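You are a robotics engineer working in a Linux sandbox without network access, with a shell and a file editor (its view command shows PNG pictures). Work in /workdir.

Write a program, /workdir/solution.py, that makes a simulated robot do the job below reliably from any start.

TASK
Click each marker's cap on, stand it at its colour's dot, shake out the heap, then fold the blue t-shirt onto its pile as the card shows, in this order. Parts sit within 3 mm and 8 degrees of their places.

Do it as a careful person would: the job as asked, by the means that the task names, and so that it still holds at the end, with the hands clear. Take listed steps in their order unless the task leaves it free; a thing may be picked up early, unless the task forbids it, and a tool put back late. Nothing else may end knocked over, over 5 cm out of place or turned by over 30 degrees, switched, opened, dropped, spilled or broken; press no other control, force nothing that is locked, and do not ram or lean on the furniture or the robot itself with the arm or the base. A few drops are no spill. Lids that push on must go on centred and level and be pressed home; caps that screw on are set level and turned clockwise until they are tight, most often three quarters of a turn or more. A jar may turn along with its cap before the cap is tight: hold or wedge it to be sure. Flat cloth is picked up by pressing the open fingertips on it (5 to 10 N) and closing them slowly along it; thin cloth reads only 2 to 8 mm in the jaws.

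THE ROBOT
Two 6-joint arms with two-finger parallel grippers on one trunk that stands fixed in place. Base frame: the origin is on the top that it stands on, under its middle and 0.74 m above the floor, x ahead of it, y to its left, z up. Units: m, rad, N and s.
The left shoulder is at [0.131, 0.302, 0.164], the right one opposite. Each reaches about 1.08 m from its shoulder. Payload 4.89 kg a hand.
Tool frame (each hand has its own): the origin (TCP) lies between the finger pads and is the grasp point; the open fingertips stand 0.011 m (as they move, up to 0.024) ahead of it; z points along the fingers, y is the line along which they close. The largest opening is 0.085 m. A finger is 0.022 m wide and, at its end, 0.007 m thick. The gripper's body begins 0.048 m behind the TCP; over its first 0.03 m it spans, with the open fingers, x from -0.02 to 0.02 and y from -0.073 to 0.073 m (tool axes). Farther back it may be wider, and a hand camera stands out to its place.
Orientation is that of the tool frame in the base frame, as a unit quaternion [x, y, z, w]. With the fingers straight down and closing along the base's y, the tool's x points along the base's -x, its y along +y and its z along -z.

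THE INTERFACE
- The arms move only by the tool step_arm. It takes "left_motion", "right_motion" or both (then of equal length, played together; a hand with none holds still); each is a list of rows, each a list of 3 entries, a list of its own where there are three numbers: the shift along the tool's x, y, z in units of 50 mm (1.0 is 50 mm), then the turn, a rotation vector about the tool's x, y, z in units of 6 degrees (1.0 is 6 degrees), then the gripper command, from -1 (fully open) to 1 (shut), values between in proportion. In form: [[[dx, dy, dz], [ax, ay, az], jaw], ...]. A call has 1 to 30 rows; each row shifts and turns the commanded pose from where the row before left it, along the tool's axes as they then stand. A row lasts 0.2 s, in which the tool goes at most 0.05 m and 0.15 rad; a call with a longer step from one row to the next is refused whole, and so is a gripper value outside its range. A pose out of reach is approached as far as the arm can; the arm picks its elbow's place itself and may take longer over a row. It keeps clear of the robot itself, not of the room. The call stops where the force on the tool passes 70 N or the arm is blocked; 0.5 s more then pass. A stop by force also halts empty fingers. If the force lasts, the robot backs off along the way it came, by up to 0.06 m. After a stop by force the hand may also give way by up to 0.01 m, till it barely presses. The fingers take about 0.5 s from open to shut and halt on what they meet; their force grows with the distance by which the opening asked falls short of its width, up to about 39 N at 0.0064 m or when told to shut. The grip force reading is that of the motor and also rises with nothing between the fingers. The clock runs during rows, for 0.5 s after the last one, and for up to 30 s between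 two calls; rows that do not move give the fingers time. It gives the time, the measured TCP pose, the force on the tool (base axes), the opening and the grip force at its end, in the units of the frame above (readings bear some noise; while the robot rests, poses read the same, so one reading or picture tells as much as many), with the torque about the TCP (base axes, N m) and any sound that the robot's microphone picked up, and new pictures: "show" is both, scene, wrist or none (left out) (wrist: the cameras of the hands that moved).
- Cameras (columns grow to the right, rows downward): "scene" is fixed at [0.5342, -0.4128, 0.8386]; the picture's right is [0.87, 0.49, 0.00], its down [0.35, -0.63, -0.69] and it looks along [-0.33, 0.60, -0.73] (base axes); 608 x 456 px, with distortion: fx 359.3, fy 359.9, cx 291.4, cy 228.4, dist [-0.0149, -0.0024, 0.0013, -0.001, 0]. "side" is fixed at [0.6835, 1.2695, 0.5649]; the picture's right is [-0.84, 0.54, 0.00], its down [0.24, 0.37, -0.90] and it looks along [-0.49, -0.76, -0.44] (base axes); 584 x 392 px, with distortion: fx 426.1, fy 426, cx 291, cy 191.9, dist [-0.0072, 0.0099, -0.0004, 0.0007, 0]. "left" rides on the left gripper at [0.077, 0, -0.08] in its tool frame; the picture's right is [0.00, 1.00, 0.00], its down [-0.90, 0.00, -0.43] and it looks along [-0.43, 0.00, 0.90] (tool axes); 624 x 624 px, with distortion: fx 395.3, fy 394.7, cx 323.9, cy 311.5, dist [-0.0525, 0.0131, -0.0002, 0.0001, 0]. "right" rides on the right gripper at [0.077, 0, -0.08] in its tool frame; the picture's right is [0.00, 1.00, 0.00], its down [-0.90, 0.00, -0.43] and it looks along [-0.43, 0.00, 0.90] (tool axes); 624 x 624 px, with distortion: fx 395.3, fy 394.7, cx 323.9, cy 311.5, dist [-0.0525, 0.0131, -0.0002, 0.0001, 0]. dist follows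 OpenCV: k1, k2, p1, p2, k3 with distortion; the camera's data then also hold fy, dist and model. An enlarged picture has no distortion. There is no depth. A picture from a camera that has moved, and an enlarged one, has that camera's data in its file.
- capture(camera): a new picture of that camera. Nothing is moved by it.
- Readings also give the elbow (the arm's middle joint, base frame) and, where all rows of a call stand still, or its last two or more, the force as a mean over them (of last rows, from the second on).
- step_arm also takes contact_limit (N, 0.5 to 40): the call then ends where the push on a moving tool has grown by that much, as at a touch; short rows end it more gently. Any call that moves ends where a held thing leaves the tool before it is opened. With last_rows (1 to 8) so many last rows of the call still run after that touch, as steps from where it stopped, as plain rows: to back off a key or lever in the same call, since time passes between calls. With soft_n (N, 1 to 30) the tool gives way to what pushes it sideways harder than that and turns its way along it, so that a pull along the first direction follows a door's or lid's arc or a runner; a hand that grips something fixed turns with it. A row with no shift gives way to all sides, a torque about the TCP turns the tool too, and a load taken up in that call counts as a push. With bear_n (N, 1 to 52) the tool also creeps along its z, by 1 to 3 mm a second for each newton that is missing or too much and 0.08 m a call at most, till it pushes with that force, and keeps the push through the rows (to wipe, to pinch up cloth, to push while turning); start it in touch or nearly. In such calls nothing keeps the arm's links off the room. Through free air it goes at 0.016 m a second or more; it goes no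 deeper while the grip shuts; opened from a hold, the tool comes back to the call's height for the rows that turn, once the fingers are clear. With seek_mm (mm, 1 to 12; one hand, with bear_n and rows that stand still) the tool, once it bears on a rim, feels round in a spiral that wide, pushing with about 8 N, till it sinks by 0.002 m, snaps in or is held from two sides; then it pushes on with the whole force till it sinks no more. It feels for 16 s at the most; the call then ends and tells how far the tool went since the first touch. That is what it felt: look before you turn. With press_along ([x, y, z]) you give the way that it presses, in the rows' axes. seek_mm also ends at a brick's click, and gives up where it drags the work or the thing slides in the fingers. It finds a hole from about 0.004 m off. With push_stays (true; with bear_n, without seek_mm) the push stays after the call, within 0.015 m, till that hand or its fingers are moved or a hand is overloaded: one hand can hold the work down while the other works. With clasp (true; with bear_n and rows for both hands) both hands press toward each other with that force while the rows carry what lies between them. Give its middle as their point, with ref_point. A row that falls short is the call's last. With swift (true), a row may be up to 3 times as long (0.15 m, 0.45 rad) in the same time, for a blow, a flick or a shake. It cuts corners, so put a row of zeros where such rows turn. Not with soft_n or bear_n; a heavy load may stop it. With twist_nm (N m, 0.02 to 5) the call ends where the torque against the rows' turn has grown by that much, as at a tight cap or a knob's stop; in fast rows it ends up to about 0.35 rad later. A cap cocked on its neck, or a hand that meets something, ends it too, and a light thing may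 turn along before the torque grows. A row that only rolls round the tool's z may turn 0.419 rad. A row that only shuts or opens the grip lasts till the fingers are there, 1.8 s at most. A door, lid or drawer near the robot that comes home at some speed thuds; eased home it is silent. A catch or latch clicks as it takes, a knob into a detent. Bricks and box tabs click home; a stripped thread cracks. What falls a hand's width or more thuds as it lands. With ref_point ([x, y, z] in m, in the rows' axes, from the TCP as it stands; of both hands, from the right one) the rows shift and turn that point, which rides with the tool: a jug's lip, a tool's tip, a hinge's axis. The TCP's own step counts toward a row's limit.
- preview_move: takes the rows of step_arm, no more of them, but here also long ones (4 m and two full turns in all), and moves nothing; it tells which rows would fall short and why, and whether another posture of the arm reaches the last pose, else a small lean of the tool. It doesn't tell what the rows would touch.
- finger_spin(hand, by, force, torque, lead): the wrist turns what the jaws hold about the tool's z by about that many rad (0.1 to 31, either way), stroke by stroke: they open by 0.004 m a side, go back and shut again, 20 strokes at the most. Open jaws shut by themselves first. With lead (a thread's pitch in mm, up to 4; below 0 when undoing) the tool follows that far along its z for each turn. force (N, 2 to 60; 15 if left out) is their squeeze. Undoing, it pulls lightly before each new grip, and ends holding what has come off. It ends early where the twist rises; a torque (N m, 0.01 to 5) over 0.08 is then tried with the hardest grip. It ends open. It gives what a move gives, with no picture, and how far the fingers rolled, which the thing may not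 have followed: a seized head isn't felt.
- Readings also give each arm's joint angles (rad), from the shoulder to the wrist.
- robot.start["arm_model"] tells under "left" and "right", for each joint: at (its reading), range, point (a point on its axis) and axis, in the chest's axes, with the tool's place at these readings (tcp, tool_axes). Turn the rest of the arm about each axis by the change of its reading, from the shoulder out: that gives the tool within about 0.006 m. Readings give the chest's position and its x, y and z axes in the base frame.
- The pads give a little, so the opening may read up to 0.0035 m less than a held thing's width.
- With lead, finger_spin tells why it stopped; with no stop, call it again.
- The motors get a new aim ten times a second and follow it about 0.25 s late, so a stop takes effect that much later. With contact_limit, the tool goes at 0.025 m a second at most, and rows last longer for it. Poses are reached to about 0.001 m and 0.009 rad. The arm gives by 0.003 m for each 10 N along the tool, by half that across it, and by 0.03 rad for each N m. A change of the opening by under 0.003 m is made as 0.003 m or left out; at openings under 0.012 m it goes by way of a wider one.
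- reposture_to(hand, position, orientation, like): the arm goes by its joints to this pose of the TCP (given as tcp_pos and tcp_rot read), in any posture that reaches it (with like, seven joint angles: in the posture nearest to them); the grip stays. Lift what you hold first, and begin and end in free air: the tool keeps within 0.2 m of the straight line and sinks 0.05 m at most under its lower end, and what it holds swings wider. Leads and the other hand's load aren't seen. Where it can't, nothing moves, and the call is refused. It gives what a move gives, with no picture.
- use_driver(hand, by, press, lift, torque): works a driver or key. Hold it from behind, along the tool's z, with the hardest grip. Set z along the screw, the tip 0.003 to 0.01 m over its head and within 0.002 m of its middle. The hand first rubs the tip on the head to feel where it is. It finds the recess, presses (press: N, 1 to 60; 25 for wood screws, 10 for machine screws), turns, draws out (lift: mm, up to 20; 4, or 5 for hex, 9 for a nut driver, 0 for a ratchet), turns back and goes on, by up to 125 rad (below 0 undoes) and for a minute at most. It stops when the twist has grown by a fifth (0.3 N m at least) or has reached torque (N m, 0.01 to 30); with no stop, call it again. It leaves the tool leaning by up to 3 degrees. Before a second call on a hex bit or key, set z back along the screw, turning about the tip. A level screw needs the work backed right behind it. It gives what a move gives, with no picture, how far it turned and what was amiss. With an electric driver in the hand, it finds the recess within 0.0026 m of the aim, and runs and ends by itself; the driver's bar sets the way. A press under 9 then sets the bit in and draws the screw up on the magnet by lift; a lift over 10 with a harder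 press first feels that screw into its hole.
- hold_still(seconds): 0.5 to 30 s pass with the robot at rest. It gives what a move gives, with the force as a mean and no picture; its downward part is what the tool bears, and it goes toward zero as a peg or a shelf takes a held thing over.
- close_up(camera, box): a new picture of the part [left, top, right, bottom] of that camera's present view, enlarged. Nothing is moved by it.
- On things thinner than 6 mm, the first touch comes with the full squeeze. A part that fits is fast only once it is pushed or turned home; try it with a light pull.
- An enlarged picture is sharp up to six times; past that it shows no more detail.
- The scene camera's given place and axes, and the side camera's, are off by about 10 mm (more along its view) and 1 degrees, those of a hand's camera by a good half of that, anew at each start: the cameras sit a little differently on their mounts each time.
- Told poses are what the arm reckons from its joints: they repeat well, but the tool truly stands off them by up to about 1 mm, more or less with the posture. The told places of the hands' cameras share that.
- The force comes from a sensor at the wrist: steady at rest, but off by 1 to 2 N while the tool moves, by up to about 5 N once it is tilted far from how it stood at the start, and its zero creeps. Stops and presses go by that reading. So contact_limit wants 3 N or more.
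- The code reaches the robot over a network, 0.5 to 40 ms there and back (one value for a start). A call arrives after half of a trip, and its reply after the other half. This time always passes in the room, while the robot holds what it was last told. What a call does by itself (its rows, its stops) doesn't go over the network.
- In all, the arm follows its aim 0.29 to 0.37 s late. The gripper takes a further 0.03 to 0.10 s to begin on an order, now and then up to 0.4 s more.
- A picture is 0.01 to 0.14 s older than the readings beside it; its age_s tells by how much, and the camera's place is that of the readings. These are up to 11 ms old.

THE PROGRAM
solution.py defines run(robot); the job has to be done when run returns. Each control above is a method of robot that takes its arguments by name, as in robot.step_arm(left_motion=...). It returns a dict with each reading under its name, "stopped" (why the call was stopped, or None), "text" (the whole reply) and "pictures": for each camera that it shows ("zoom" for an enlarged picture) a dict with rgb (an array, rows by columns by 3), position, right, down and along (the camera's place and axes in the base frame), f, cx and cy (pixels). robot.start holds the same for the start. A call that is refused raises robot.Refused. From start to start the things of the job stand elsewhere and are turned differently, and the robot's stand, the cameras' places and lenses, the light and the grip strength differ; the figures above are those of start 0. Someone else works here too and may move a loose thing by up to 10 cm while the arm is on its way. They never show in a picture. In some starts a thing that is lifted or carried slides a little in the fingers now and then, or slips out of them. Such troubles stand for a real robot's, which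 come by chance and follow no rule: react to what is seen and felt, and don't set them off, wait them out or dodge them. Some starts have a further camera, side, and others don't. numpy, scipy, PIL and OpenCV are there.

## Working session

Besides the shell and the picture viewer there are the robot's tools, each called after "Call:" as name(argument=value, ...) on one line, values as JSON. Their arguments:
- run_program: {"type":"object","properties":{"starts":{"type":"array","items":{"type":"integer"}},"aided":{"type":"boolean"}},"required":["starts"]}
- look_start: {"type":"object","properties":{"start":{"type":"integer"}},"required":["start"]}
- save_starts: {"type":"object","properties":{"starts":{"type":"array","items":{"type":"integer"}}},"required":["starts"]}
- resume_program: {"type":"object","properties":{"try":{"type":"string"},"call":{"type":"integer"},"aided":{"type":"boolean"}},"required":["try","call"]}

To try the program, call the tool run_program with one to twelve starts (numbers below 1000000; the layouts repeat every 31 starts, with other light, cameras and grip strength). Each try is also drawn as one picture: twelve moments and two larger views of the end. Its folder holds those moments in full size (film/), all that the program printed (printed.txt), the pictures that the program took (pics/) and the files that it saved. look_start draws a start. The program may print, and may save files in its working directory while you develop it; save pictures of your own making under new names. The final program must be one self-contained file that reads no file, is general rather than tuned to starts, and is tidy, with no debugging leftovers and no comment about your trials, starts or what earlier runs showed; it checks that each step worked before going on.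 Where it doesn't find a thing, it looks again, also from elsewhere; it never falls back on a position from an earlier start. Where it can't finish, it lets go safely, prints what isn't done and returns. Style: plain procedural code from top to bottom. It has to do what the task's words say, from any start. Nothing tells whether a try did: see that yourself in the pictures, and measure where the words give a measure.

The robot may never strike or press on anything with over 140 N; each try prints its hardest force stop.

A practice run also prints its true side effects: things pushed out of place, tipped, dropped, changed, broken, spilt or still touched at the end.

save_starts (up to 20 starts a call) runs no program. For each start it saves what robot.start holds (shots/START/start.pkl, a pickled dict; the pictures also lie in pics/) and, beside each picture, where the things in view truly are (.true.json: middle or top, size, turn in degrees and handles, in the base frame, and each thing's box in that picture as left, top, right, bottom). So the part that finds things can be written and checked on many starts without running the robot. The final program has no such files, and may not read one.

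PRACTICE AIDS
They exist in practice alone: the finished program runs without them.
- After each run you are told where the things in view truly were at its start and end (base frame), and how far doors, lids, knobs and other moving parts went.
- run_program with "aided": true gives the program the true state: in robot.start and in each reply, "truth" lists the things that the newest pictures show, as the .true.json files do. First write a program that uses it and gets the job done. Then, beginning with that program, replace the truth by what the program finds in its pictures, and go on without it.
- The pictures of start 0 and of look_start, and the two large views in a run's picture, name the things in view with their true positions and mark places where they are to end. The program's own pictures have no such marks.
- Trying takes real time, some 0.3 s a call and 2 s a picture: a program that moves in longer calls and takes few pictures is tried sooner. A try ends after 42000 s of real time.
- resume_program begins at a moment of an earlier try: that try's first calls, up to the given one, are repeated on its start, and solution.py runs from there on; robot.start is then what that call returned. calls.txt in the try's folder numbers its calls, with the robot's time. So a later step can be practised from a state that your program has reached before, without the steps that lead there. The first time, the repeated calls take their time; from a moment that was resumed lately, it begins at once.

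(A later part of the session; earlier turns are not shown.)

View /workdir/tmp/a.png

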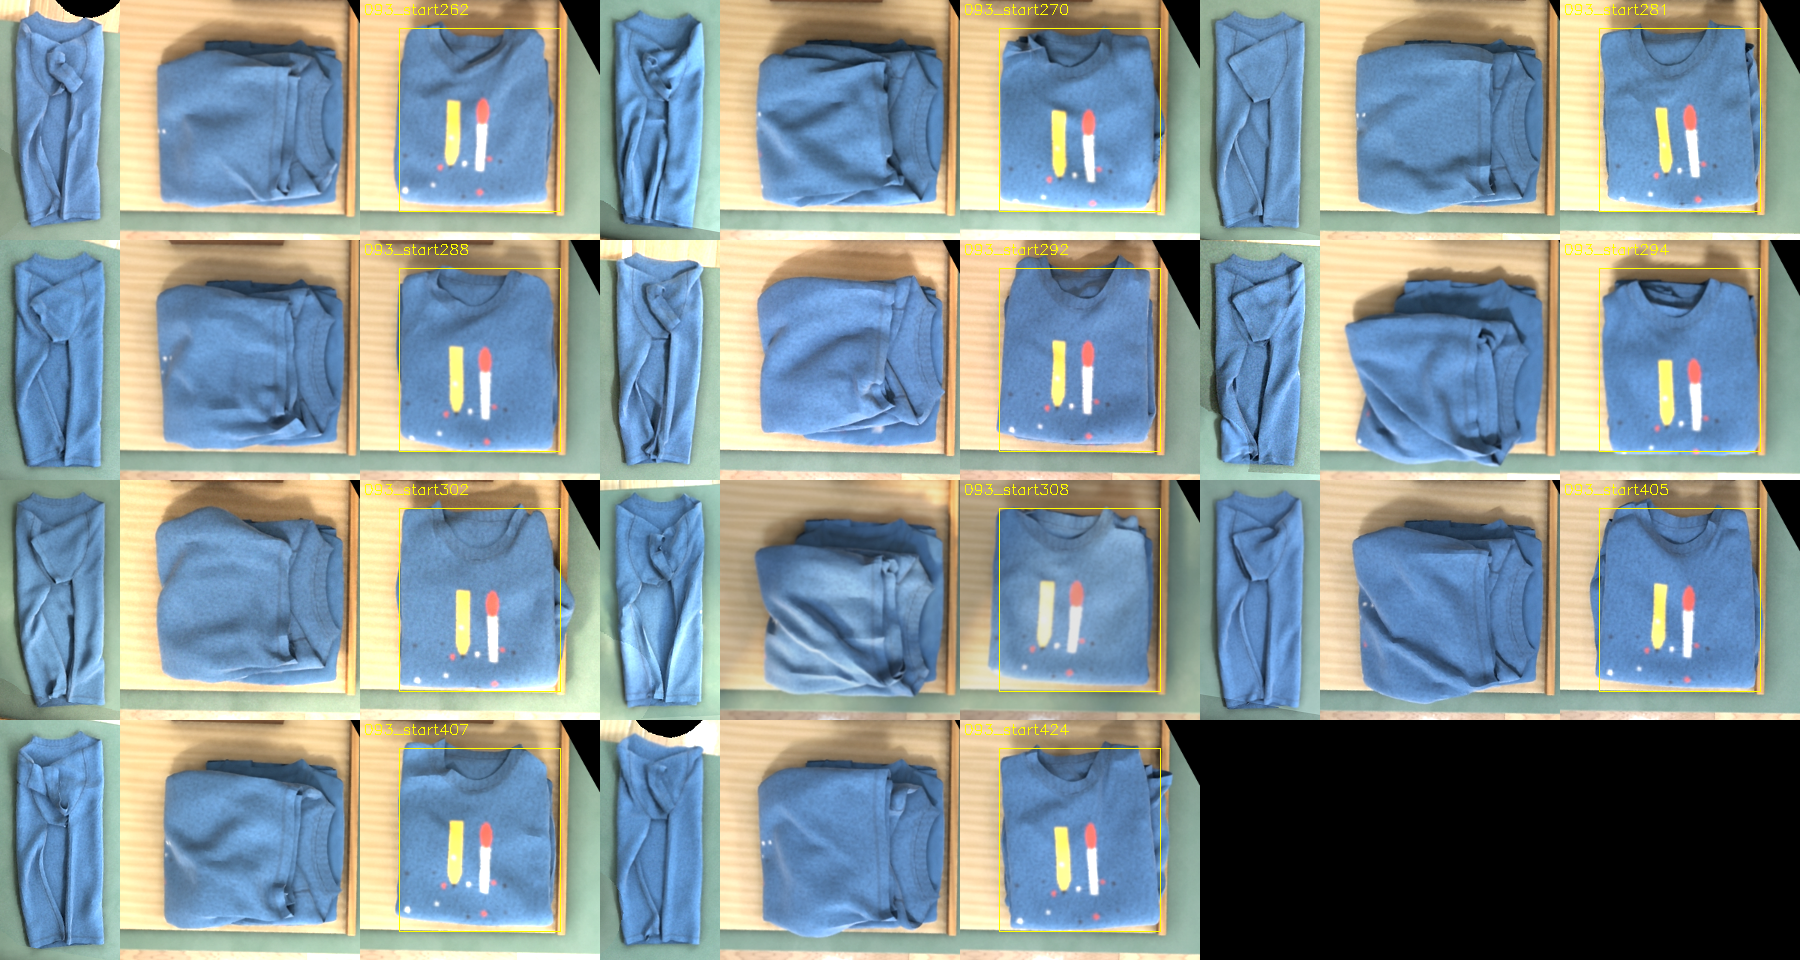

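```bash
cd /workdir && ls && wc -l src/* && cat src/shirt.py
```

```text
__pycache__
all.py
all2.py
aside.py
both.py
both2.py
cal.py
cal2.py
cal3.py
chk.py
dev.sh
dry.py
dry2.py
dry3.py
dry4.py
dry5.py
drym.py
e100.py
e101.py
e102.py
e103.py
e79.py
e_.py
ed.py
ends.py
fake.py
feas.py
feas2.py
feas3.py
final.py
geo.py
lg.sh
lg2.py
lgm.py
maps.py
meet.py
mk.sh
mkres.py
off.py
pics
pile.py
ptop.py
reach2.py
reach3.py
redo.py
rep.py
runs
sheet.py
shots
solution.py
src
start0
stats.py
t1.py
t10.py
t100.py
t101.py
t102.py
t103.py
t104.py
t105.py
t106.py
t107.py
t108.py
t109.py
t11.py
t110.py
t111.py
t112.py
t113.py
t2.py
t20.py
t21.py
t22.py
t23.py
t24.py
t25.py
t26.py
t27.py
t3.py
t30.py
t31.py
t32.py
t33.py
t34.py
t35.py
t36.py
t4.py
t40.py
t41.py
t42.py
t5.py
t50.py
t51.py
t52.py
t53.py
t54.py
t55.py
t56.py
t57.py
t58.py
t59.py
t6.py
t60.py
t61.py
t62.py
t63.py
t64.py
t65.py
t66.py
t67.py
t68.py
t69.py
t7.py
t70.py
t71.py
t72.py
t73.py
t74.py
t75.py
t76.py
t77.py
t78.py
t79.py
t8.py
t80.py
t81.py
t82.py
t83.py
t84.py
t85.py
t86.py
t87.py
t88.py
t89.py
t9.py
t90.py
t91.py
t92.py
tm.py
tmp
tools.py
top.py
trace.py
tsee.py
vis.py
    14 src/b1.py
    30 src/b2.py
    87 src/b3.py
    27 src/b4.py
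    28 src/b5.py
   158 src/base.py
   155 src/base_v1.py
    64 src/c1.py
   110 src/cam.py
   186 src/cloth.py
   149 src/cloth_v1.py
   186 src/cloth_v10.py
   186 src/cloth_v11.py
   123 src/cloth_v2.py
   146 src/cloth_v3.py
   148 src/cloth_v4.py
   156 src/cloth_v5.py
   156 src/cloth_v6.py
   166 src/cloth_v7.py
   166 src/cloth_v8.py
   184 src/cloth_v9.py
   184 src/dbg.py
    33 src/e1.py
    24 src/e2.py
    51 src/e3.py
    37 src/e4.py
    31 src/e5.py
    45 src/e6.py
    89 src/e7.py
    51 src/e8.py
    64 src/e9.py
    71 src/f1.py
    34 src/f2.py
    34 src/f3.py
   151 src/fold.py
   159 src/fold_v1.py
    88 src/g1.py
    91 src/g2.py
    55 src/g3.py
    14 src/g4.py
    52 src/g5.py
    84 src/g6.py
    65 src/g7.py
   117 src/h1.py
   200 src/kin.py
    67 src/kin_old.py
   125 src/kin_v1.py
   166 src/kin_v2.py
   182 src/kin_v3.py
   185 src/kin_v4.py
   187 src/kin_v5.py
    13 src/m1.py
    35 src/main.py
   511 src/markers.py
   296 src/markers_v1.py
   460 src/markers_v2.py
   484 src/markers_v3.py
   500 src/markers_v4.py
   505 src/markers_v5.py
    20 src/q1.py
    25 src/q2.py
    20 src/q3.py
    30 src/r1.py
    18 src/r2.py
   102 src/rods.py
    96 src/rods_v1.py
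    96 src/rods_v2.py
   155 src/see.py
   138 src/see_v1.py
   139 src/see_v2.py
   142 src/see_v3.py
   155 src/see_v4.py
   494 src/shirt.py
   284 src/shirt_v1.py
   479 src/shirt_v10.py
   479 src/shirt_v11.py
   485 src/shirt_v12.py
   302 src/shirt_v2.py
   328 src/shirt_v3.py
   396 src/shirt_v4.py
   405 src/shirt_v5.py
   435 src/shirt_v6.py
   449 src/shirt_v7.py
   471 src/shirt_v8.py
   477 src/shirt_v9.py
    20 src/x1.py
    18 src/x2.py
    52 src/x3.py
    48 src/x4.py
   134 src/x5.py
    17 src/y1.py
    17 src/y2.py
    39 src/y3.py
    92 src/z1.py
    52 src/z2.py
    35 src/z3.py
 15309 total


NECK, GRIP_LINE, ABOUT_AHEAD = 0.476, 0.398, range(75, 130, 5)
FOOT, PILE, PILE_HALF = ARM_BASE * [1, -1, 0], vec(0.35, 0.081, 0.05), np.array([0.122, 0.1075])
# The way of the hands that lay the folded shirt down: toward the collars from the pile's middle, and above the pile's top.
LAYING = [(-0.143, 0.24), (-0.143, 0.185), (-0.081, 0.157), (-0.002, 0.096), (0.056, 0.021)]
# Seconds after which the shirt isn't shaken out anew, and after which nothing more is tried with it.
PATIENCE = 1100, 1500


def inspect(z=0.003):
    """The shirt on the table, seen by both hands' cameras; None if it isn't there."""
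    approach({"left": lookout("left", vec(0.31, 0.53, 0) + S["shift"], 0.62, (270, 300, 240, 330), rest()), "right": (*rest(), OPEN)})
    views = [glance("left")]
    approach({"left": ASIDE, "right": lookout("right", vec(0.31, 0.38, 0) + S["shift"], 0.48, (100, 120, 80, 140), ASIDE)})
    views.append(glance("right"))
    keep(S.get("tag", "table"), views)  #D
    return cloth_map(views, z)


def pile_view(z, distance, heading, tilt):
    middle = at(PILE + S["shift"] + S["pile moved"], z)
    approach({"left": ASIDE, "right": lookout("right", middle, distance, heading + np.array([0, 20, -20, 40]), ASIDE, (tilt, tilt + 10, tilt + 25))})
    return glance("right", False)


def inspect_pile(z):
    """The pile, and what lies on it, from straight above."""
    views = [pile_view(PILE[2], 0.40, 120, 15)]
    keep("pile" if z > 0.05 else "bare", views)  #D
    m = cloth_map(views, z, (-np.inf, boxes()[0, 1, 1] + 0.03))
    if m is None:
        raise Stuck("the pile isn't found")
    return m


def find_pile():
    """The pile's middle, the way in which its collars point and where its print lies."""
    m = inspect_pile(0.047)
    (x, y), _, angle = cv2.minAreaRect((m["points"] * 1000).astype(np.float32))
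    S["pile"], S["print"] = vec(x / 1000, y / 1000, (135 + (angle + 45) % 90) * DEG), find_print(m)
    S["pile moved"] = at(S["pile"] - PILE - S["shift"], 0)
    print("pile", S["pile moved"], S["pile"][2] / DEG, _, in_shirt(S["pile"], S["print"]))  #D


def pile_top():
    """A grid of points on the top of the pile, in rows from its folds to its collars."""
    views = [pile_view(0.06, 0.33, heading, tilt) for heading, tilt in [(105, 25), (135, 8), (180, 25)]]
    keep("stereo", views)  #D
    grid = on_shirt(S["pile"], *np.mgrid[-0.10:0.10:0.001, -0.08:0.08:0.001])
    return grid + relief(views, grid)[..., None] * Z


def ways(lie):
    """The directions up the shirt and to its right."""
    return flat(lie[2]), flat(lie[2] - math.pi / 2)


def off_foot(point, far):
    """The nearest point that is at least so far from the left arm's foot."""
    away = at(point - FOOT, 0)
    return point + unit(away) * max(far - np.linalg.norm(away), 0)


def in_reach(spot):
    """The nearest spot on the table that the fingers can get to."""
    return np.minimum(off_foot(spot, 0.128), at(S["table"][1] - 0.012, 0))


def edge_at(m, point, way, depth=0.007):
    """The spot so deep inside the shirt's outline on a line through the point, on the side to which the way leads."""
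    points = at(point, 0) + np.arange(-0.06, 0.06, 0.001)[:, None] * way
    inside = np.flatnonzero(read(m, "outside", points) < 0)
    return points[inside.max(initial=0)] - depth * way


def corner_at(m, point, way, within):
    """The point of the shirt near this one that lies farthest along a way."""
    near = m["points"][np.linalg.norm(m["points"] - point[:2], axis=1) < within]
    if not len(near):
        raise Stuck("the shirt's corner isn't where it should be")
    return at(near[(near @ way[:2]).argmax()], 0)


def end_hold(m, end):
    """A spot just inside this end of the shirt, and the way out from it."""
    out = unit(end - at(m["points"][np.linalg.norm(m["points"] - end[:2], axis=1) < 0.035].mean(0), 0) + 1e-4 * X)
    return in_reach(end - 0.008 * out), out


def hem_hold(m, lie, side):
    up, out = ways(lie)[0], side * ways(lie)[1]
    return in_reach(edge_at(m, corner_at(m, on_shirt(lie, 0, 0.17 * side), out - up, 0.1) + 0.016 * up, out))


def cuff_hold(m, lie, side, u):
    """A spot on the cuff, so far up the shirt, and the way out from it."""
    out = on_shirt((0, 0, lie[2]), -0.575, 0.818 * side)
    return in_reach(edge_at(m, on_shirt(lie, u, side * (0.21 + 0.7 * (u - 0.268))), out)), out


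def sleeve_hold(m, lie, side):
    """A spot on the sleeve's upper edge, from which the opposite hem corner hangs lowest, and the way out from it."""
    out = on_shirt((0, 0, lie[2]), 0.84, 0.54 * side)
    return in_reach(edge_at(m, on_shirt(lie, 0.385, 0.2 * side), out, 0.01)), out


def clear_of_shoulder(spots):
    """The shift along the table that brings these spots out from under the left shoulder."""
    return max(0.0, *(0.3 - spot[0] for spot in spots)) * X + 0.05 * Z


def hanging_length():
    """How far the shirt hangs down from the left hand."""
    top = tip_of("left")
    approach({"right": lookout("right", at(top, 0.3), 0.5, (90, 75, 105), None, (80, 70, 60))})
    v = glance("right")
    keep("hang", [v])  #D
    heights, across = np.arange(top[2] - 0.15, 0.03, -0.004), unit(np.cross(top - v["place"], Z))
    grid = at(top, 0) + heights[:, None, None] * Z + np.arange(-0.16, 0.16, 0.004)[:, None] * across
    labels, count = ndimage.label(ndimage.binary_opening(is_blue(warp(v, grid)) & (warp(v, grid, v["hidden"]) == 0), iterations=2))
    if not count:
        raise Stuck("the shirt doesn't hang from the hand")
    return top[2] - heights[(labels == 1 + np.bincount(labels.ravel())[1:].argmax()).any(1)].min()


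def over_the_edge(span, z):
    edge, y = S["table"][1, 0], max(0.24, 0.26 + S["shift"][1])
    return {"right": vec(edge + 0.04, y, z), "left": vec(edge + 0.02, y + span, z)}


def stretch(span):
    """Draws the left hand so far from the right one, or till the shirt between them is taut, and gives the span that it leaves."""
    right = tip_of("right")
    way = unit(tip_of("left") - right)
    if follow(plan({"left": [right + span * way], "right": [right]}), step=0.004, contact_limit=3)["stopped"]:
        span = np.linalg.norm(tip_of("left") - right) - 0.015
        follow(plan({"left": [right + span * way], "right": [right]}))
    return span


def shake_out(spot, out):
    """Shakes the shirt from this spot, takes its lowest corner with the right hand, shakes it between both and draws it onto the table."""
    edge, dy = S["table"][1, 0], max(S["shift"][1], 0)
    tail, way = vec(edge - 0.105, 0.30 + dy, 0), flat(110 * DEG)
    turn = ((125 - math.atan2(out[1], out[0]) / DEG + 180) % 360 - 180) * (spot[2] >= 0)
    free = spot + (clear_of_shoulder([spot]) if spot[1] < 0.65 else 0.05 * Z)
    approach({"right": (*rest(), OPEN)})
    turning = [np.r_[at((free + tail) / 2 + 0.07 * X, 0.6), turn / 2], np.r_[at(tail + 0.07 * way, 0.66), turn]]
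    follow(pinch({"left": [spot, free, at(free, 0.3), *turning]}, {"left": out}, 0.03))
    print("turn", turn, lean_of("left"))  #D
    S["lifted"] = True
    for _ in range(2):
        shake(["left"], 0.10, 3)
        length = hanging_length()
        if length > 0.42:
            break
    drawn = min(0.40, length - 0.05)
    follow(plan({"left": [at(tail, length + 0.02), at(tail + 0.10 * way, length - 0.06), at(tail + drawn * way, length + 0.07 - drawn)]}))
    approach({"right": lookout("right", tail + 0.08 * way, 0.35, (90, 110, 70))})
    views = [glance("right")]
    keep("tail", views)  #D
    m = cloth_map(views, 0.005)
    if m is None:
        raise Stuck("the shirt's lower end isn't seen")
    spot, out = end_hold(m, corner_at(m, vec(1.35, tail[1], 0), -way, 1))
    span = 0.087 + 0.69 * np.linalg.norm((tip_of("left") - spot)[:2]) + 0.9 * tip_of("left")[2]
    slack = over_the_edge(span - 0.04, 0.37)
    pinch({"right": [spot, at(spot, 0.22), slack["right"]]}, {"right": out})
    follow(plan({h: [at(tip_of(h), max(0.22, tip_of(h)[2] + 0.05)), slack[h]] for h in HANDS}))
    span = stretch(span)
    print("length", length, "span", span, force("left"), force("right"), lean_of("left"), lean_of("right"))  #D
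    shake(HANDS, 0.09, 2)
    end = vec(edge - 0.18 + 0.27 * dy, 0.29 + 0.8 * dy, 0)
    rights = [over_the_edge(span, 0.14)["right"], at(end + 0.10 * X, 0.07), at(end, 0.012)]
    follow(plan({"right": rights, "left": [r + span * flat(angle * DEG) for r, angle in zip(rights, (93, 113, 134 + 45 * dy))]}))
    release(0.03, HANDS)


def from_rim(lie):
    """How far the spread shirt's hem keeps from the board's rim."""
    return on_shirt(lie, 0, np.array([-0.17, 0.17]))[:, 1].min() - boxes()[0, 1, 1]


def best_lie():
    """Where the spread shirt fits best between the board, the left arm's foot and the table's edges."""
    edge = outline([1, -1])[0]

    def space(lie):
        points = on_shirt(lie, *edge.T)
        x, y = S["table"][1] - points[:, :2].max(0)
        foot = np.linalg.norm(points - FOOT, axis=1).min() - 0.075
        return min(foot, (x + 0.035) / 2, (y + 0.07) / 3, (from_rim(lie) - 0.005) / 2, 0.015) - 0.01 * lie[1]

    return max((vec(S["table"][1, 0] - 0.008 - 0.17 * math.sin(angle * DEG), y, angle * DEG) for angle in range(92, 108, 2) for y in np.arange(0.24, 0.42, 0.01)), key=space)


def drawing_in(span, right_angle, left_angle):
    """The tracks on which the hands draw the hanging shirt flat over the table's front edge; their turns count from these angles of the shirt."""
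    goal, tracks = best_lie(), {h: [] for h in HANDS}
    out, angle, front, end = ways(goal)[1], goal[2] / DEG, over_the_edge(0, 0.37)["right"] + [0.05, 0.025, 0], on_shirt(goal, 0.014, -0.16)
    for point, along, slope, down in [(front, 93, 90, 0), (at(front, 0.14), 95, 90, 0), (at(end + 0.33 * out, 0.10), angle, 60, 0),
                                      (at(end + 0.2 * out, 0.06), angle, 25, 0), (at(end + 0.06 * out, 0.035), angle, 8, 0.55), (at(end, 0.007), angle, 0, 1)]:
        point[1] = min(point[1], max(S["table"][1, 1] - NECK, end[1]))
        ahead = 0.09 * down * (math.sin(slope * DEG) * Z - math.cos(slope * DEG) * out)
        tracks["right"].append(np.r_[point, along - right_angle])
        left = point + (span - max(0.012, span - 0.366) * down) * unit(0.35 * flat(along * DEG) + ahead)
        tracks["left"].append(np.r_[off_foot(left, 0.145), along - left_angle + 35 * down])
    return {h: stroked(track, -0.03 * out) for h, track in tracks.items()}


def spread(m, lie, side):
    """Lifts the shirt by the hem corner and the sleeve of this side, shakes it and draws it flat. Taken by its outer side, it is turned over.
    The more it lay doubled, the wider it is stretched."""
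    (cuff, off_cuff), hem, armpit = cuff_hold(m, lie, side, 0.345), hem_hold(m, lie, side), on_shirt(lie, *HALF_SHIRT[2] * [1, side])
    wide = np.interp(len(m["points"]) * CELL ** 2, [0.13, 0.16], [0.392, 0.373])
    span, free = min(np.linalg.norm(hem - armpit) + np.linalg.norm(cuff - armpit), 0.365), clear_of_shoulder([(hem + cuff) / 2])
    drawing = drawing_in(span, lie[2] / DEG, lie[2] / DEG - 35 * side)
    tracks = {h: [spot, spot + free, at(spot + free + 0.03 * X, 0.22)] + drawing[h] for h, spot in [("right", hem), ("left", cuff)]}
    follow(pinch(tracks, {"right": side * ways(lie)[1], "left": off_cuff})[:3])
    legs = plan(drawing_in(stretch(wide), 93, 93))
    print("span", span, np.linalg.norm(tip_of("left") - tip_of("right")), force("left"), force("right"), len(m["points"]) * CELL ** 2)  #D
    shake(HANDS, 0.09, 2)
    lay(legs[1:], 0.048)


def smooth(m, lie):
    """Draws hem corners and shoulders that lie short of their places outward, which takes the pleats out, and draws the shirt off the board's rim."""
    (up, right), near = ways(lie), from_rim(lie)
    away = (0.03 - near) * (near < 0.012)
    for side in (-1, 1):
        hem, shoulder = np.maximum(read(m, "outside", on_shirt(lie, [0, 0.455], np.array([0.14, 0.115]) * side)), 0)
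        seam = max(0, *read(m, "outside", on_shirt(lie, [hem + 0.03], 0.17 * side)))
< truncated lines 478-480 >
... if max(hem, seam, shoulder, away) > 0.008:
            slide({h: (ends[h] - shifts[h], shifts[h], side * right) for h in HANDS})


def find_heap():
    """A spot by which to lift the shirt from the shelf beside the table, and the way out from it."""
    looks = [(vec(x, 0.95, -0.04) + S["shift"], heading) for x, heading in [(0.02, 200), (0.2, 160), (-0.1, 240)]]
    for _ in range(5):
        target, heading = looks.pop(0)
        approach({"left": lookout("left", target, 0.38, (heading, heading + 30, heading - 30), rest()), "right": (*rest(), OPEN)})
        views = [glance("left")]
        keep("heap", views)  #D
        m = cloth_map(views, -0.03, (S["table"][1, 1], np.inf))
        if m and np.linalg.norm(m["points"].mean(0) - target[:2]) < 0.06:
            out = flat(S["dice"].uniform(188, 197) * DEG)
            return at(edge_at(m, at(m["points"].mean(0), 0) + 0.09 * out, out, 0.008), -0.04), out
        looks.insert(0 if m else len(looks), (at(m["points"].mean(0), -0.04) if m else target, heading))
    raise Stuck("the shirt isn't found")


def any_hold(m, heading):
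    """A spot by which to lift the shirt, and the way out from it: its end toward the heading if it lies on the table,
    else its side on the pile, else the heap's edge."""
    points = m["points"] if m else np.zeros((0, 2))
    clear = np.linalg.norm(points - FOOT[:2], axis=1) > 0.24
    free = points[clear & (points[:, 1] > boxes()[0, 1, 1] + 0.035) & (points < S["table"][1] - 0.01).all(1)]
    if len(free) * CELL ** 2 > 0.003:
        return end_hold(m, at(free[(free @ flat(S["dice"].normal(heading, 15) * DEG)[:2]).argmax()], 0))
    if S.get("lifted"):
        top = pile_top().reshape(-1, 3)
        covered = top[top[:, 2] > PILE[2] + 0.005]
        if len(covered) > 0.12 * len(top):
            armpit = on_shirt(S["pile"], S["dice"].normal(-0.01, 0.01), -0.07, PILE[2])
            return at(covered[np.linalg.norm(covered - armpit, axis=1).argmin()], PILE[2] + 0.008), ways(S["pile"])[0]
    return find_heap()


def crease(u):
    """How far from the middle the sides are folded; the hem's end is narrower, so that it stays hidden under the chest."""
    return 0.089 + 0.027 * u


def lay_in_turn(legs, tracks):
    """Lays the hem down before the sleeve, since the left shoulder swings over the hem's inner end."""
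    heading = lean_of("left")[0]
    follow(legs, 0.025)
    lay(plan({"right": tracks["right"][2:]}), 0.025)
    approach({"right": (*rest(), OPEN)})
    lay(plan({"left": tracks["left"][1:] - np.r_[0, 0, 0, (lean_of("left")[0] - heading + 180) % 360 - 180]}), 0.025)


def fold_side(m, lie, side):
    """Folds this side of the shirt, with its sleeve, onto the back; the inner side comes first. Gives the new map and lie."""
    up, out = ways(lie)[0], side * ways(lie)[1]
    (cuff, off_cuff), tracks = cuff_hold(m, lie, side, 0.33), {}
    for hand, spot, half, turn, pull, stroke in [("right", hem_hold(m, lie, side), crease(0), 0, -0.001, -out),
                                                 ("left", cuff, crease(0.33) + 0.0105, 70 * side, 0.013, off_cuff - 2 * (off_cuff @ out) * out)]:
        flap = side * in_shirt(lie, spot)[1] - half
        arc = [np.r_[spot - across * flap * out + pull * up + (0.007 * across + high * flap) * Z, turn * across / 2] for across, high in [(1, 0.85), (2, 0)]]
        tracks[hand] = [spot] + stroked(arc, 0.03 * stroke)
    lagging = {"right": tracks["right"][:3], "left": [cuff + part * (tracks["left"][1][:3] - cuff - 0.025 * up) for part in (0, 0.35, 0.7)]}
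    legs = pinch(tracks if side > 0 else lagging, {"right": out, "left": off_cuff})
    if not (attempt(lay, legs, 0.025) if side > 0 else attempt(lay_in_turn, legs, tracks)):
        release(0.03, HANDS)
    S["tag"] = "one" if side < 0 else "strip"  #D
    m = inspect(0.005)
    if m is None:
        raise Stuck("the shirt isn't on the table")
    u, w = outline([1, -1])[0].T
    lie, misses = refine(m, lie, np.c_[u, np.clip(w, 0.002 - crease(u), crease(u) - 0.002 + (side < 0))])
    print("check", side, lie, f"{agreement(misses, 0.008):.2f} {agreement(misses, 0.015):.2f} {np.nanmin(misses):.3f} {np.nanmax(misses):.3f}")  #D
    if agreement(misses, 0.015) < 0.75 + 0.05 * side or np.nanmin(misses) < -0.024:
        raise Stuck("a side's fold isn't straight")
    return m, lie


def look_at_collar(lie):
    """Where the middle of the strip is at the level of its neck, as seen by the hands that hold up its hem."""
    views = sorted((glance(h, False) for h in HANDS), key=lambda v: abs(in_shirt(lie, v["place"])[1]))
    keep("dragged", views)  #D
    m = cloth_map(views, 0.005, (boxes()[0, 1, 1] + 0.005, np.inf))
    seen, miss = find_collar(m, lie) if m else (lie, 1)
    print("collar", in_shirt(lie, on_shirt(seen, NECK, 0)), seen[2] / DEG, miss, TRUTH[0] and in_shirt(lie, TRUTH[0]["neck"]))  #D
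    if miss > 0.004:
        raise Stuck("the collar isn't seen")
    lie = np.r_[on_shirt((*on_shirt(seen, NECK, 0)[:2], lie[2]), -NECK, 0)[:2], lie[2]]
    sides = [in_shirt(lie, edge_at(m, on_shirt(lie, 0.425, s * crease(0.425)), s * ways(lie)[1], 0))[1] for s in (-1, 1)]
    print("sides", sides)  #D
    return on_shirt(lie, NECK, np.mean(sides) * (abs(np.ptp(sides) / 2 - crease(0.425)) < 0.012))


def fold_hem(m, lie):
    """Draws the strip by its hem corners till its upper half lies across the pile, where both hands reach it, and folds the hem up to the collar.
    It halts on the way to look at the collar against the table. Gives the shirt's lie."""
    (up, out), pile, sides = ways(lie), S["pile"], {"right": -1, "left": 1}
    closing = {h: unit(s * out - up) for h, s in sides.items()}
    spots = {h: corner_at(m, on_shirt(lie, 0, s * crease(0)), closing[h], 0.06) - 0.014 * closing[h] for h, s in sides.items()}
    skew, across = (spots["left"] - spots["right"]) @ up / 2, {h: in_shirt(lie, spot)[1] for h, spot in spots.items()}

    def lie_at(neck, angle):
        return np.r_[(neck - NECK * flat(angle))[:2], angle]

    def tracks(now, turned, steps):
        return {h: [np.r_[on_shirt(now, u + s * skew * math.cos(2 * yaw * DEG), across[h], z), turned - s * (yaw - steps[0][2])] for u, z, yaw in steps]
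                for h, s in sides.items()}

    halt, top = lie_at(on_shirt(pile, 0, 0.235), pile[2] - 88 * DEG), [(0.14, 0.205, 18), (0.27, 0.235, 45)]
    first = tracks(halt, (halt[2] - lie[2]) / DEG, [(0.35, 0.115, 0), (0.035, 0.12, 0), *top, (0.27, 0.075, 90), (0.27, 0.15, 90), (0.27, 0.075, 90)])
    follow(pinch({h: [spot, at(spot - 0.02 * up, 0.07)] + first[h] for h, spot in spots.items()}, closing, 0.03, 0.067)[:5], 0.035)
    neck, hem = look_at_collar(halt), on_shirt(halt, 0.035, 0)
    way, reach, pull = unit(neck - hem), (np.linalg.norm(neck - hem) + 0.447) / 2, in_shirt(pile, neck)[1] - 0.073
    # A collar that lies off the line stays mostly off it while the strip is drawn on.
    course = unit(way + 3 * ways(halt)[0])
    drawn = lie_at(neck - pull * course, math.atan2(course[1], course[0]))
    if abs(in_shirt(pile, on_shirt(drawn, NECK, 0))[0]) > 0.045:
        raise Stuck("the shirt would miss the pile")
    back = tracks(halt, 0, [*top[::-1], (0.035, 0.12, 0)])
    over = tracks(drawn, (drawn[2] - halt[2]) / DEG, [top[1], *top, (0.37, 0.15, 80), (GRIP_LINE + 0.015, 0.075, 90)])
    farther = np.r_[neck - (pull + reach) * way - hem, 0]
    lay(plan({h: stroked(back[h][1:] + [back[h][-1] + farther] + over[h][1:], 0.016 * (ways(drawn)[0] + s * ways(drawn)[1])) for h, s in sides.items()}), 0.03)
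    inspect_pile(0.062)  #D
    print("neck off", TRUTH[0] and np.array(in_shirt(drawn, TRUTH[0]["neck"])) - [NECK, 0], drawn[2] / DEG, reach, skew, across)  #D
    return drawn


def turn_onto_pile(lie):
    """Lifts the folded shirt by hem and shoulders together, turns it and lays it face up on the pile, its collar over the others."""
    up, pile, tracks = ways(lie)[0], S["pile"], {}
    turn = (pile[2] - math.pi - lie[2]) / DEG
    for hand, w in (("left", 0.076), ("right", -0.076)):
        spot = on_shirt(lie, GRIP_LINE + 0.042, -w, PILE[2] + 0.001)
        turning = np.r_[on_shirt(pile, -0.07, -0.05, 0.30) + w * flat(lie[2] + (90 + turn / 2) * DEG), turn / 2]
        laying = [np.r_[on_shirt(pile, u, w, PILE[2] + z), turn] for u, z in LAYING]
        tracks[hand] = [spot, at(spot - 0.11 * up, 0.17), at(spot - 0.16 * up, 0.29), turning] + stroked(laying, 0.08 * ways(pile)[0] + 0.004 * Z)
    FILM.update(HANDS)  #D
    legs = pinch(tracks, {h: up for h in HANDS}, 0.084, 0.133, 8)
    follow(legs[:4], 0.035)
    truth("hang")  #D
    lay(legs[4:], 0.025, 0.044)
    FILM.clear()  #D


def pat_down(spot):
    """Presses a bulge on the pile flat."""
    hover, down = plan({"right": [spot + 0.05 * Z, at(spot, PILE[2] + 0.006)]}, {"right": ways(S["pile"])[0]})
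    approach({"right": (*hover[0]["right"], 0.025)})
    press(down[-1], 0.025, 8)
    release(0.025, ["right"])


def check_pile():
    """Pats bulges down, and makes sure that the shirt covers the pile squarely and smoothly, with its print and collar on top."""
    m = inspect_pile(0.062)
    shown, (u, w) = find_print(m), in_shirt(S["pile"], m["points"])
    print("on pile", np.array([u.min(), u.max(), w.min(), w.max()]), shown is not None and shown - S["print"])  #D
    oblique()  #D
    if shown is None:
        raise Stuck("the shirt doesn't lie face up on the pile")
    along, across = np.subtract(in_shirt(S["pile"], shown), in_shirt(S["pile"], S["print"]))
    sticks_out = np.minimum(np.abs(w) - PILE_HALF[1] - 0.01, np.abs(w - across) - 0.122).max() > 0
    if abs(along - 0.015) > 0.028 or abs(across) > 0.028 or np.abs(u).max() > PILE_HALF[0] + 0.024 or sticks_out:
        raise Stuck("the shirt doesn't lie square on the pile")
    for pats in (3, 2, 1, 0):
        top = pile_top()
        heights, level = top[..., 2], np.median(top[..., 2])
        print("heights", level, heights.max(), np.unravel_index(heights.argmax(), heights.shape), "low", np.percentile(heights[:-25], 3), "collar", heights[-20:, 50:-50].mean())  #D
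        if heights.max() - level < 0.0135 or not pats:
            break
        pat_down(top[heights == heights.max()][0])
    inspect_pile(0.062)  #D
    if np.percentile(heights[:-25], 3) < PILE[2] or heights.max() - level > 0.02 or heights[-20:, 50:-50].mean() > level:
        raise Stuck("the shirt doesn't lie smoothly on the pile")


def put_shirt_down():
    """Drapes a shirt that is still in hand on the free part of the table."""
    hand = next((h for h in HANDS if S["jaw"][h] == 1 and opening(h) > LAYER / 2 and tip_of(h)[2] > 0.07), None)
    release(0.03, [h for h in HANDS if h != hand])
    if hand:
        middle = vec(S["table"][1, 0] - 0.18, 0.33 + 0.7 * max(S["shift"][1], 0) if hand == "left" else 0.3, 0)
        end = middle + (0.3 * flat(100 * DEG) if hand == "left" else vec(-0.07, 0.05, 0))
        attempt(approach, {"right": (*rest(), OPEN)} if hand == "left" else {"left": ASIDE})
        for z, lifted in itertools.product((0.56, 0.46, 0.36, 0.2), (0.3, 0)):
            if attempt(lambda: go(*sum(plan({hand: [at(tip_of(hand), max(tip_of(hand)[2], lifted)), at(middle, z), at(end, 0.06)]}), []))):
                return


def flatness(m):
    """The shirt's lie, the share of its outline that is where it belongs if it lies spread face down, and the widest miss."""
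    edge, out = outline([1, -1])
    lie, misses = match(m, edge, out, ABOUT_AHEAD)
    misses = misses[~np.isnan(misses) & (on_shirt(lie, *edge.T)[:, :2] < S["table"][1] + 0.015).all(1)]
    face_down = find_print(m) is None and abs(lie[2] / DEG - 100) < 15
    return lie, face_down * ((-0.02 < misses) & (misses < 0.01)).sum() / max(len(misses), 100), misses.max(initial=0)


def lately(done, *steps):
    """The last of the steps that were done, as far back as they were of these kinds."""
    return list(itertools.takewhile(lambda step: step in steps, done[::-1]))


def next_steps(m, done):
    """The steps that would bring the shirt on, the best first, from how it lies and from what was done; each comes with what it has to know."""
    if m:
        lie, share, widest = flatness(m)
        print("open", lie, best_lie(), f"{share:.2f} print {9.0 * (find_print(m) is not None)}", *[f"| {s} {l[2] / DEG:.0f} {max(e, 0):.2f}" for s in (1, -1) for e, l in [find_side(m, s, ABOUT_AHEAD)]], f"rim {from_rim(lie):.3f}")  #D
        on_table = from_rim(lie) > 0.012 and on_shirt(lie, *HALF_SHIRT[5])[1] < S["table"][1, 1] + 0.03
        smoothed = len(lately(done, smooth))
        if on_table and share > 0.91 - 0.06 * min(smoothed, 2) and lately(done, fold, smooth).count(fold) < 2:
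            yield fold, m, lie
        if share > 0.5 + 0.19 * smoothed and widest < 0.07:
            yield smooth, m, lie
        for side in (1, -1) * (lately(done, spread, smooth, fold).count(spread) < 3 + (find_print(m) is not None)):
            clear, lie = find_side(m, side, ABOUT_AHEAD)
            if clear > 0 and 77 < lie[2] / DEG < 116:
                yield spread, m, lie, side
        # Hung by its inner sleeve, the shirt comes to lie with the loose half of its hem underneath, out of the fingers' way.
        for side, needed in [(-1, 0.45), (1, 0.3), (-1, 0.1), (1, 0.1)]:
            clear, lie = find_side(m, side, range(0, 360, 5))
            print("any", side, lie, clear)  #D
            if clear > needed:
                yield shake_out, *sleeve_hold(m, lie, side)


def fold(m, lie):
    for side in (-1, 1):
        m, lie = fold_side(m, lie, side)
    find_pile()
    turn_onto_pile(fold_hem(m, lie))
    check_pile()


def fold_shirt():
    """Shakes the heap out, spreads the shirt and folds it; after each step it looks at what the shirt needs next.
    A step that has left the shirt as it was isn't tried again."""
    find_pile()
    m, done, in_vain, began = None, [], [], S["last"]["time"]
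    while len(in_vain) < 12:
        try:
            before, m = m, inspect() if in_vain else None
            if bool(m) != bool(before) or m and (m["body"] ^ before["body"]).sum() * CELL ** 2 > 0.0015:
                in_vain = []
            untried = ((step, *facts) for step, *facts in next_steps(m, done) if (step, facts[2:]) not in in_vain)
            step, *facts = next(untried, None) or (shake_out, *any_hold(m, 295 if len(lately(done, shake_out)) % 3 else 50))
            if S["last"]["time"] > began + PATIENCE[step is not shake_out]:
                break
            done, in_vain = done + [step], in_vain + [(step, facts[2:])]
            S["tag"] = {shake_out: "diag", spread: "flat", smooth: "flatter", fold: "x"}[step]  #D
            step(*facts)
            if step is fold:
                return
        except Stuck as trouble:
            print(f"Setback: {trouble}.")
            failed(trouble)  #D
            S["tag"] = "stuck"  #D
            in_vain.append(None)
            attempt(put_shirt_down)
            attempt(release, 0.04, HANDS)
    raise Stuck("the shirt isn't folded")
```

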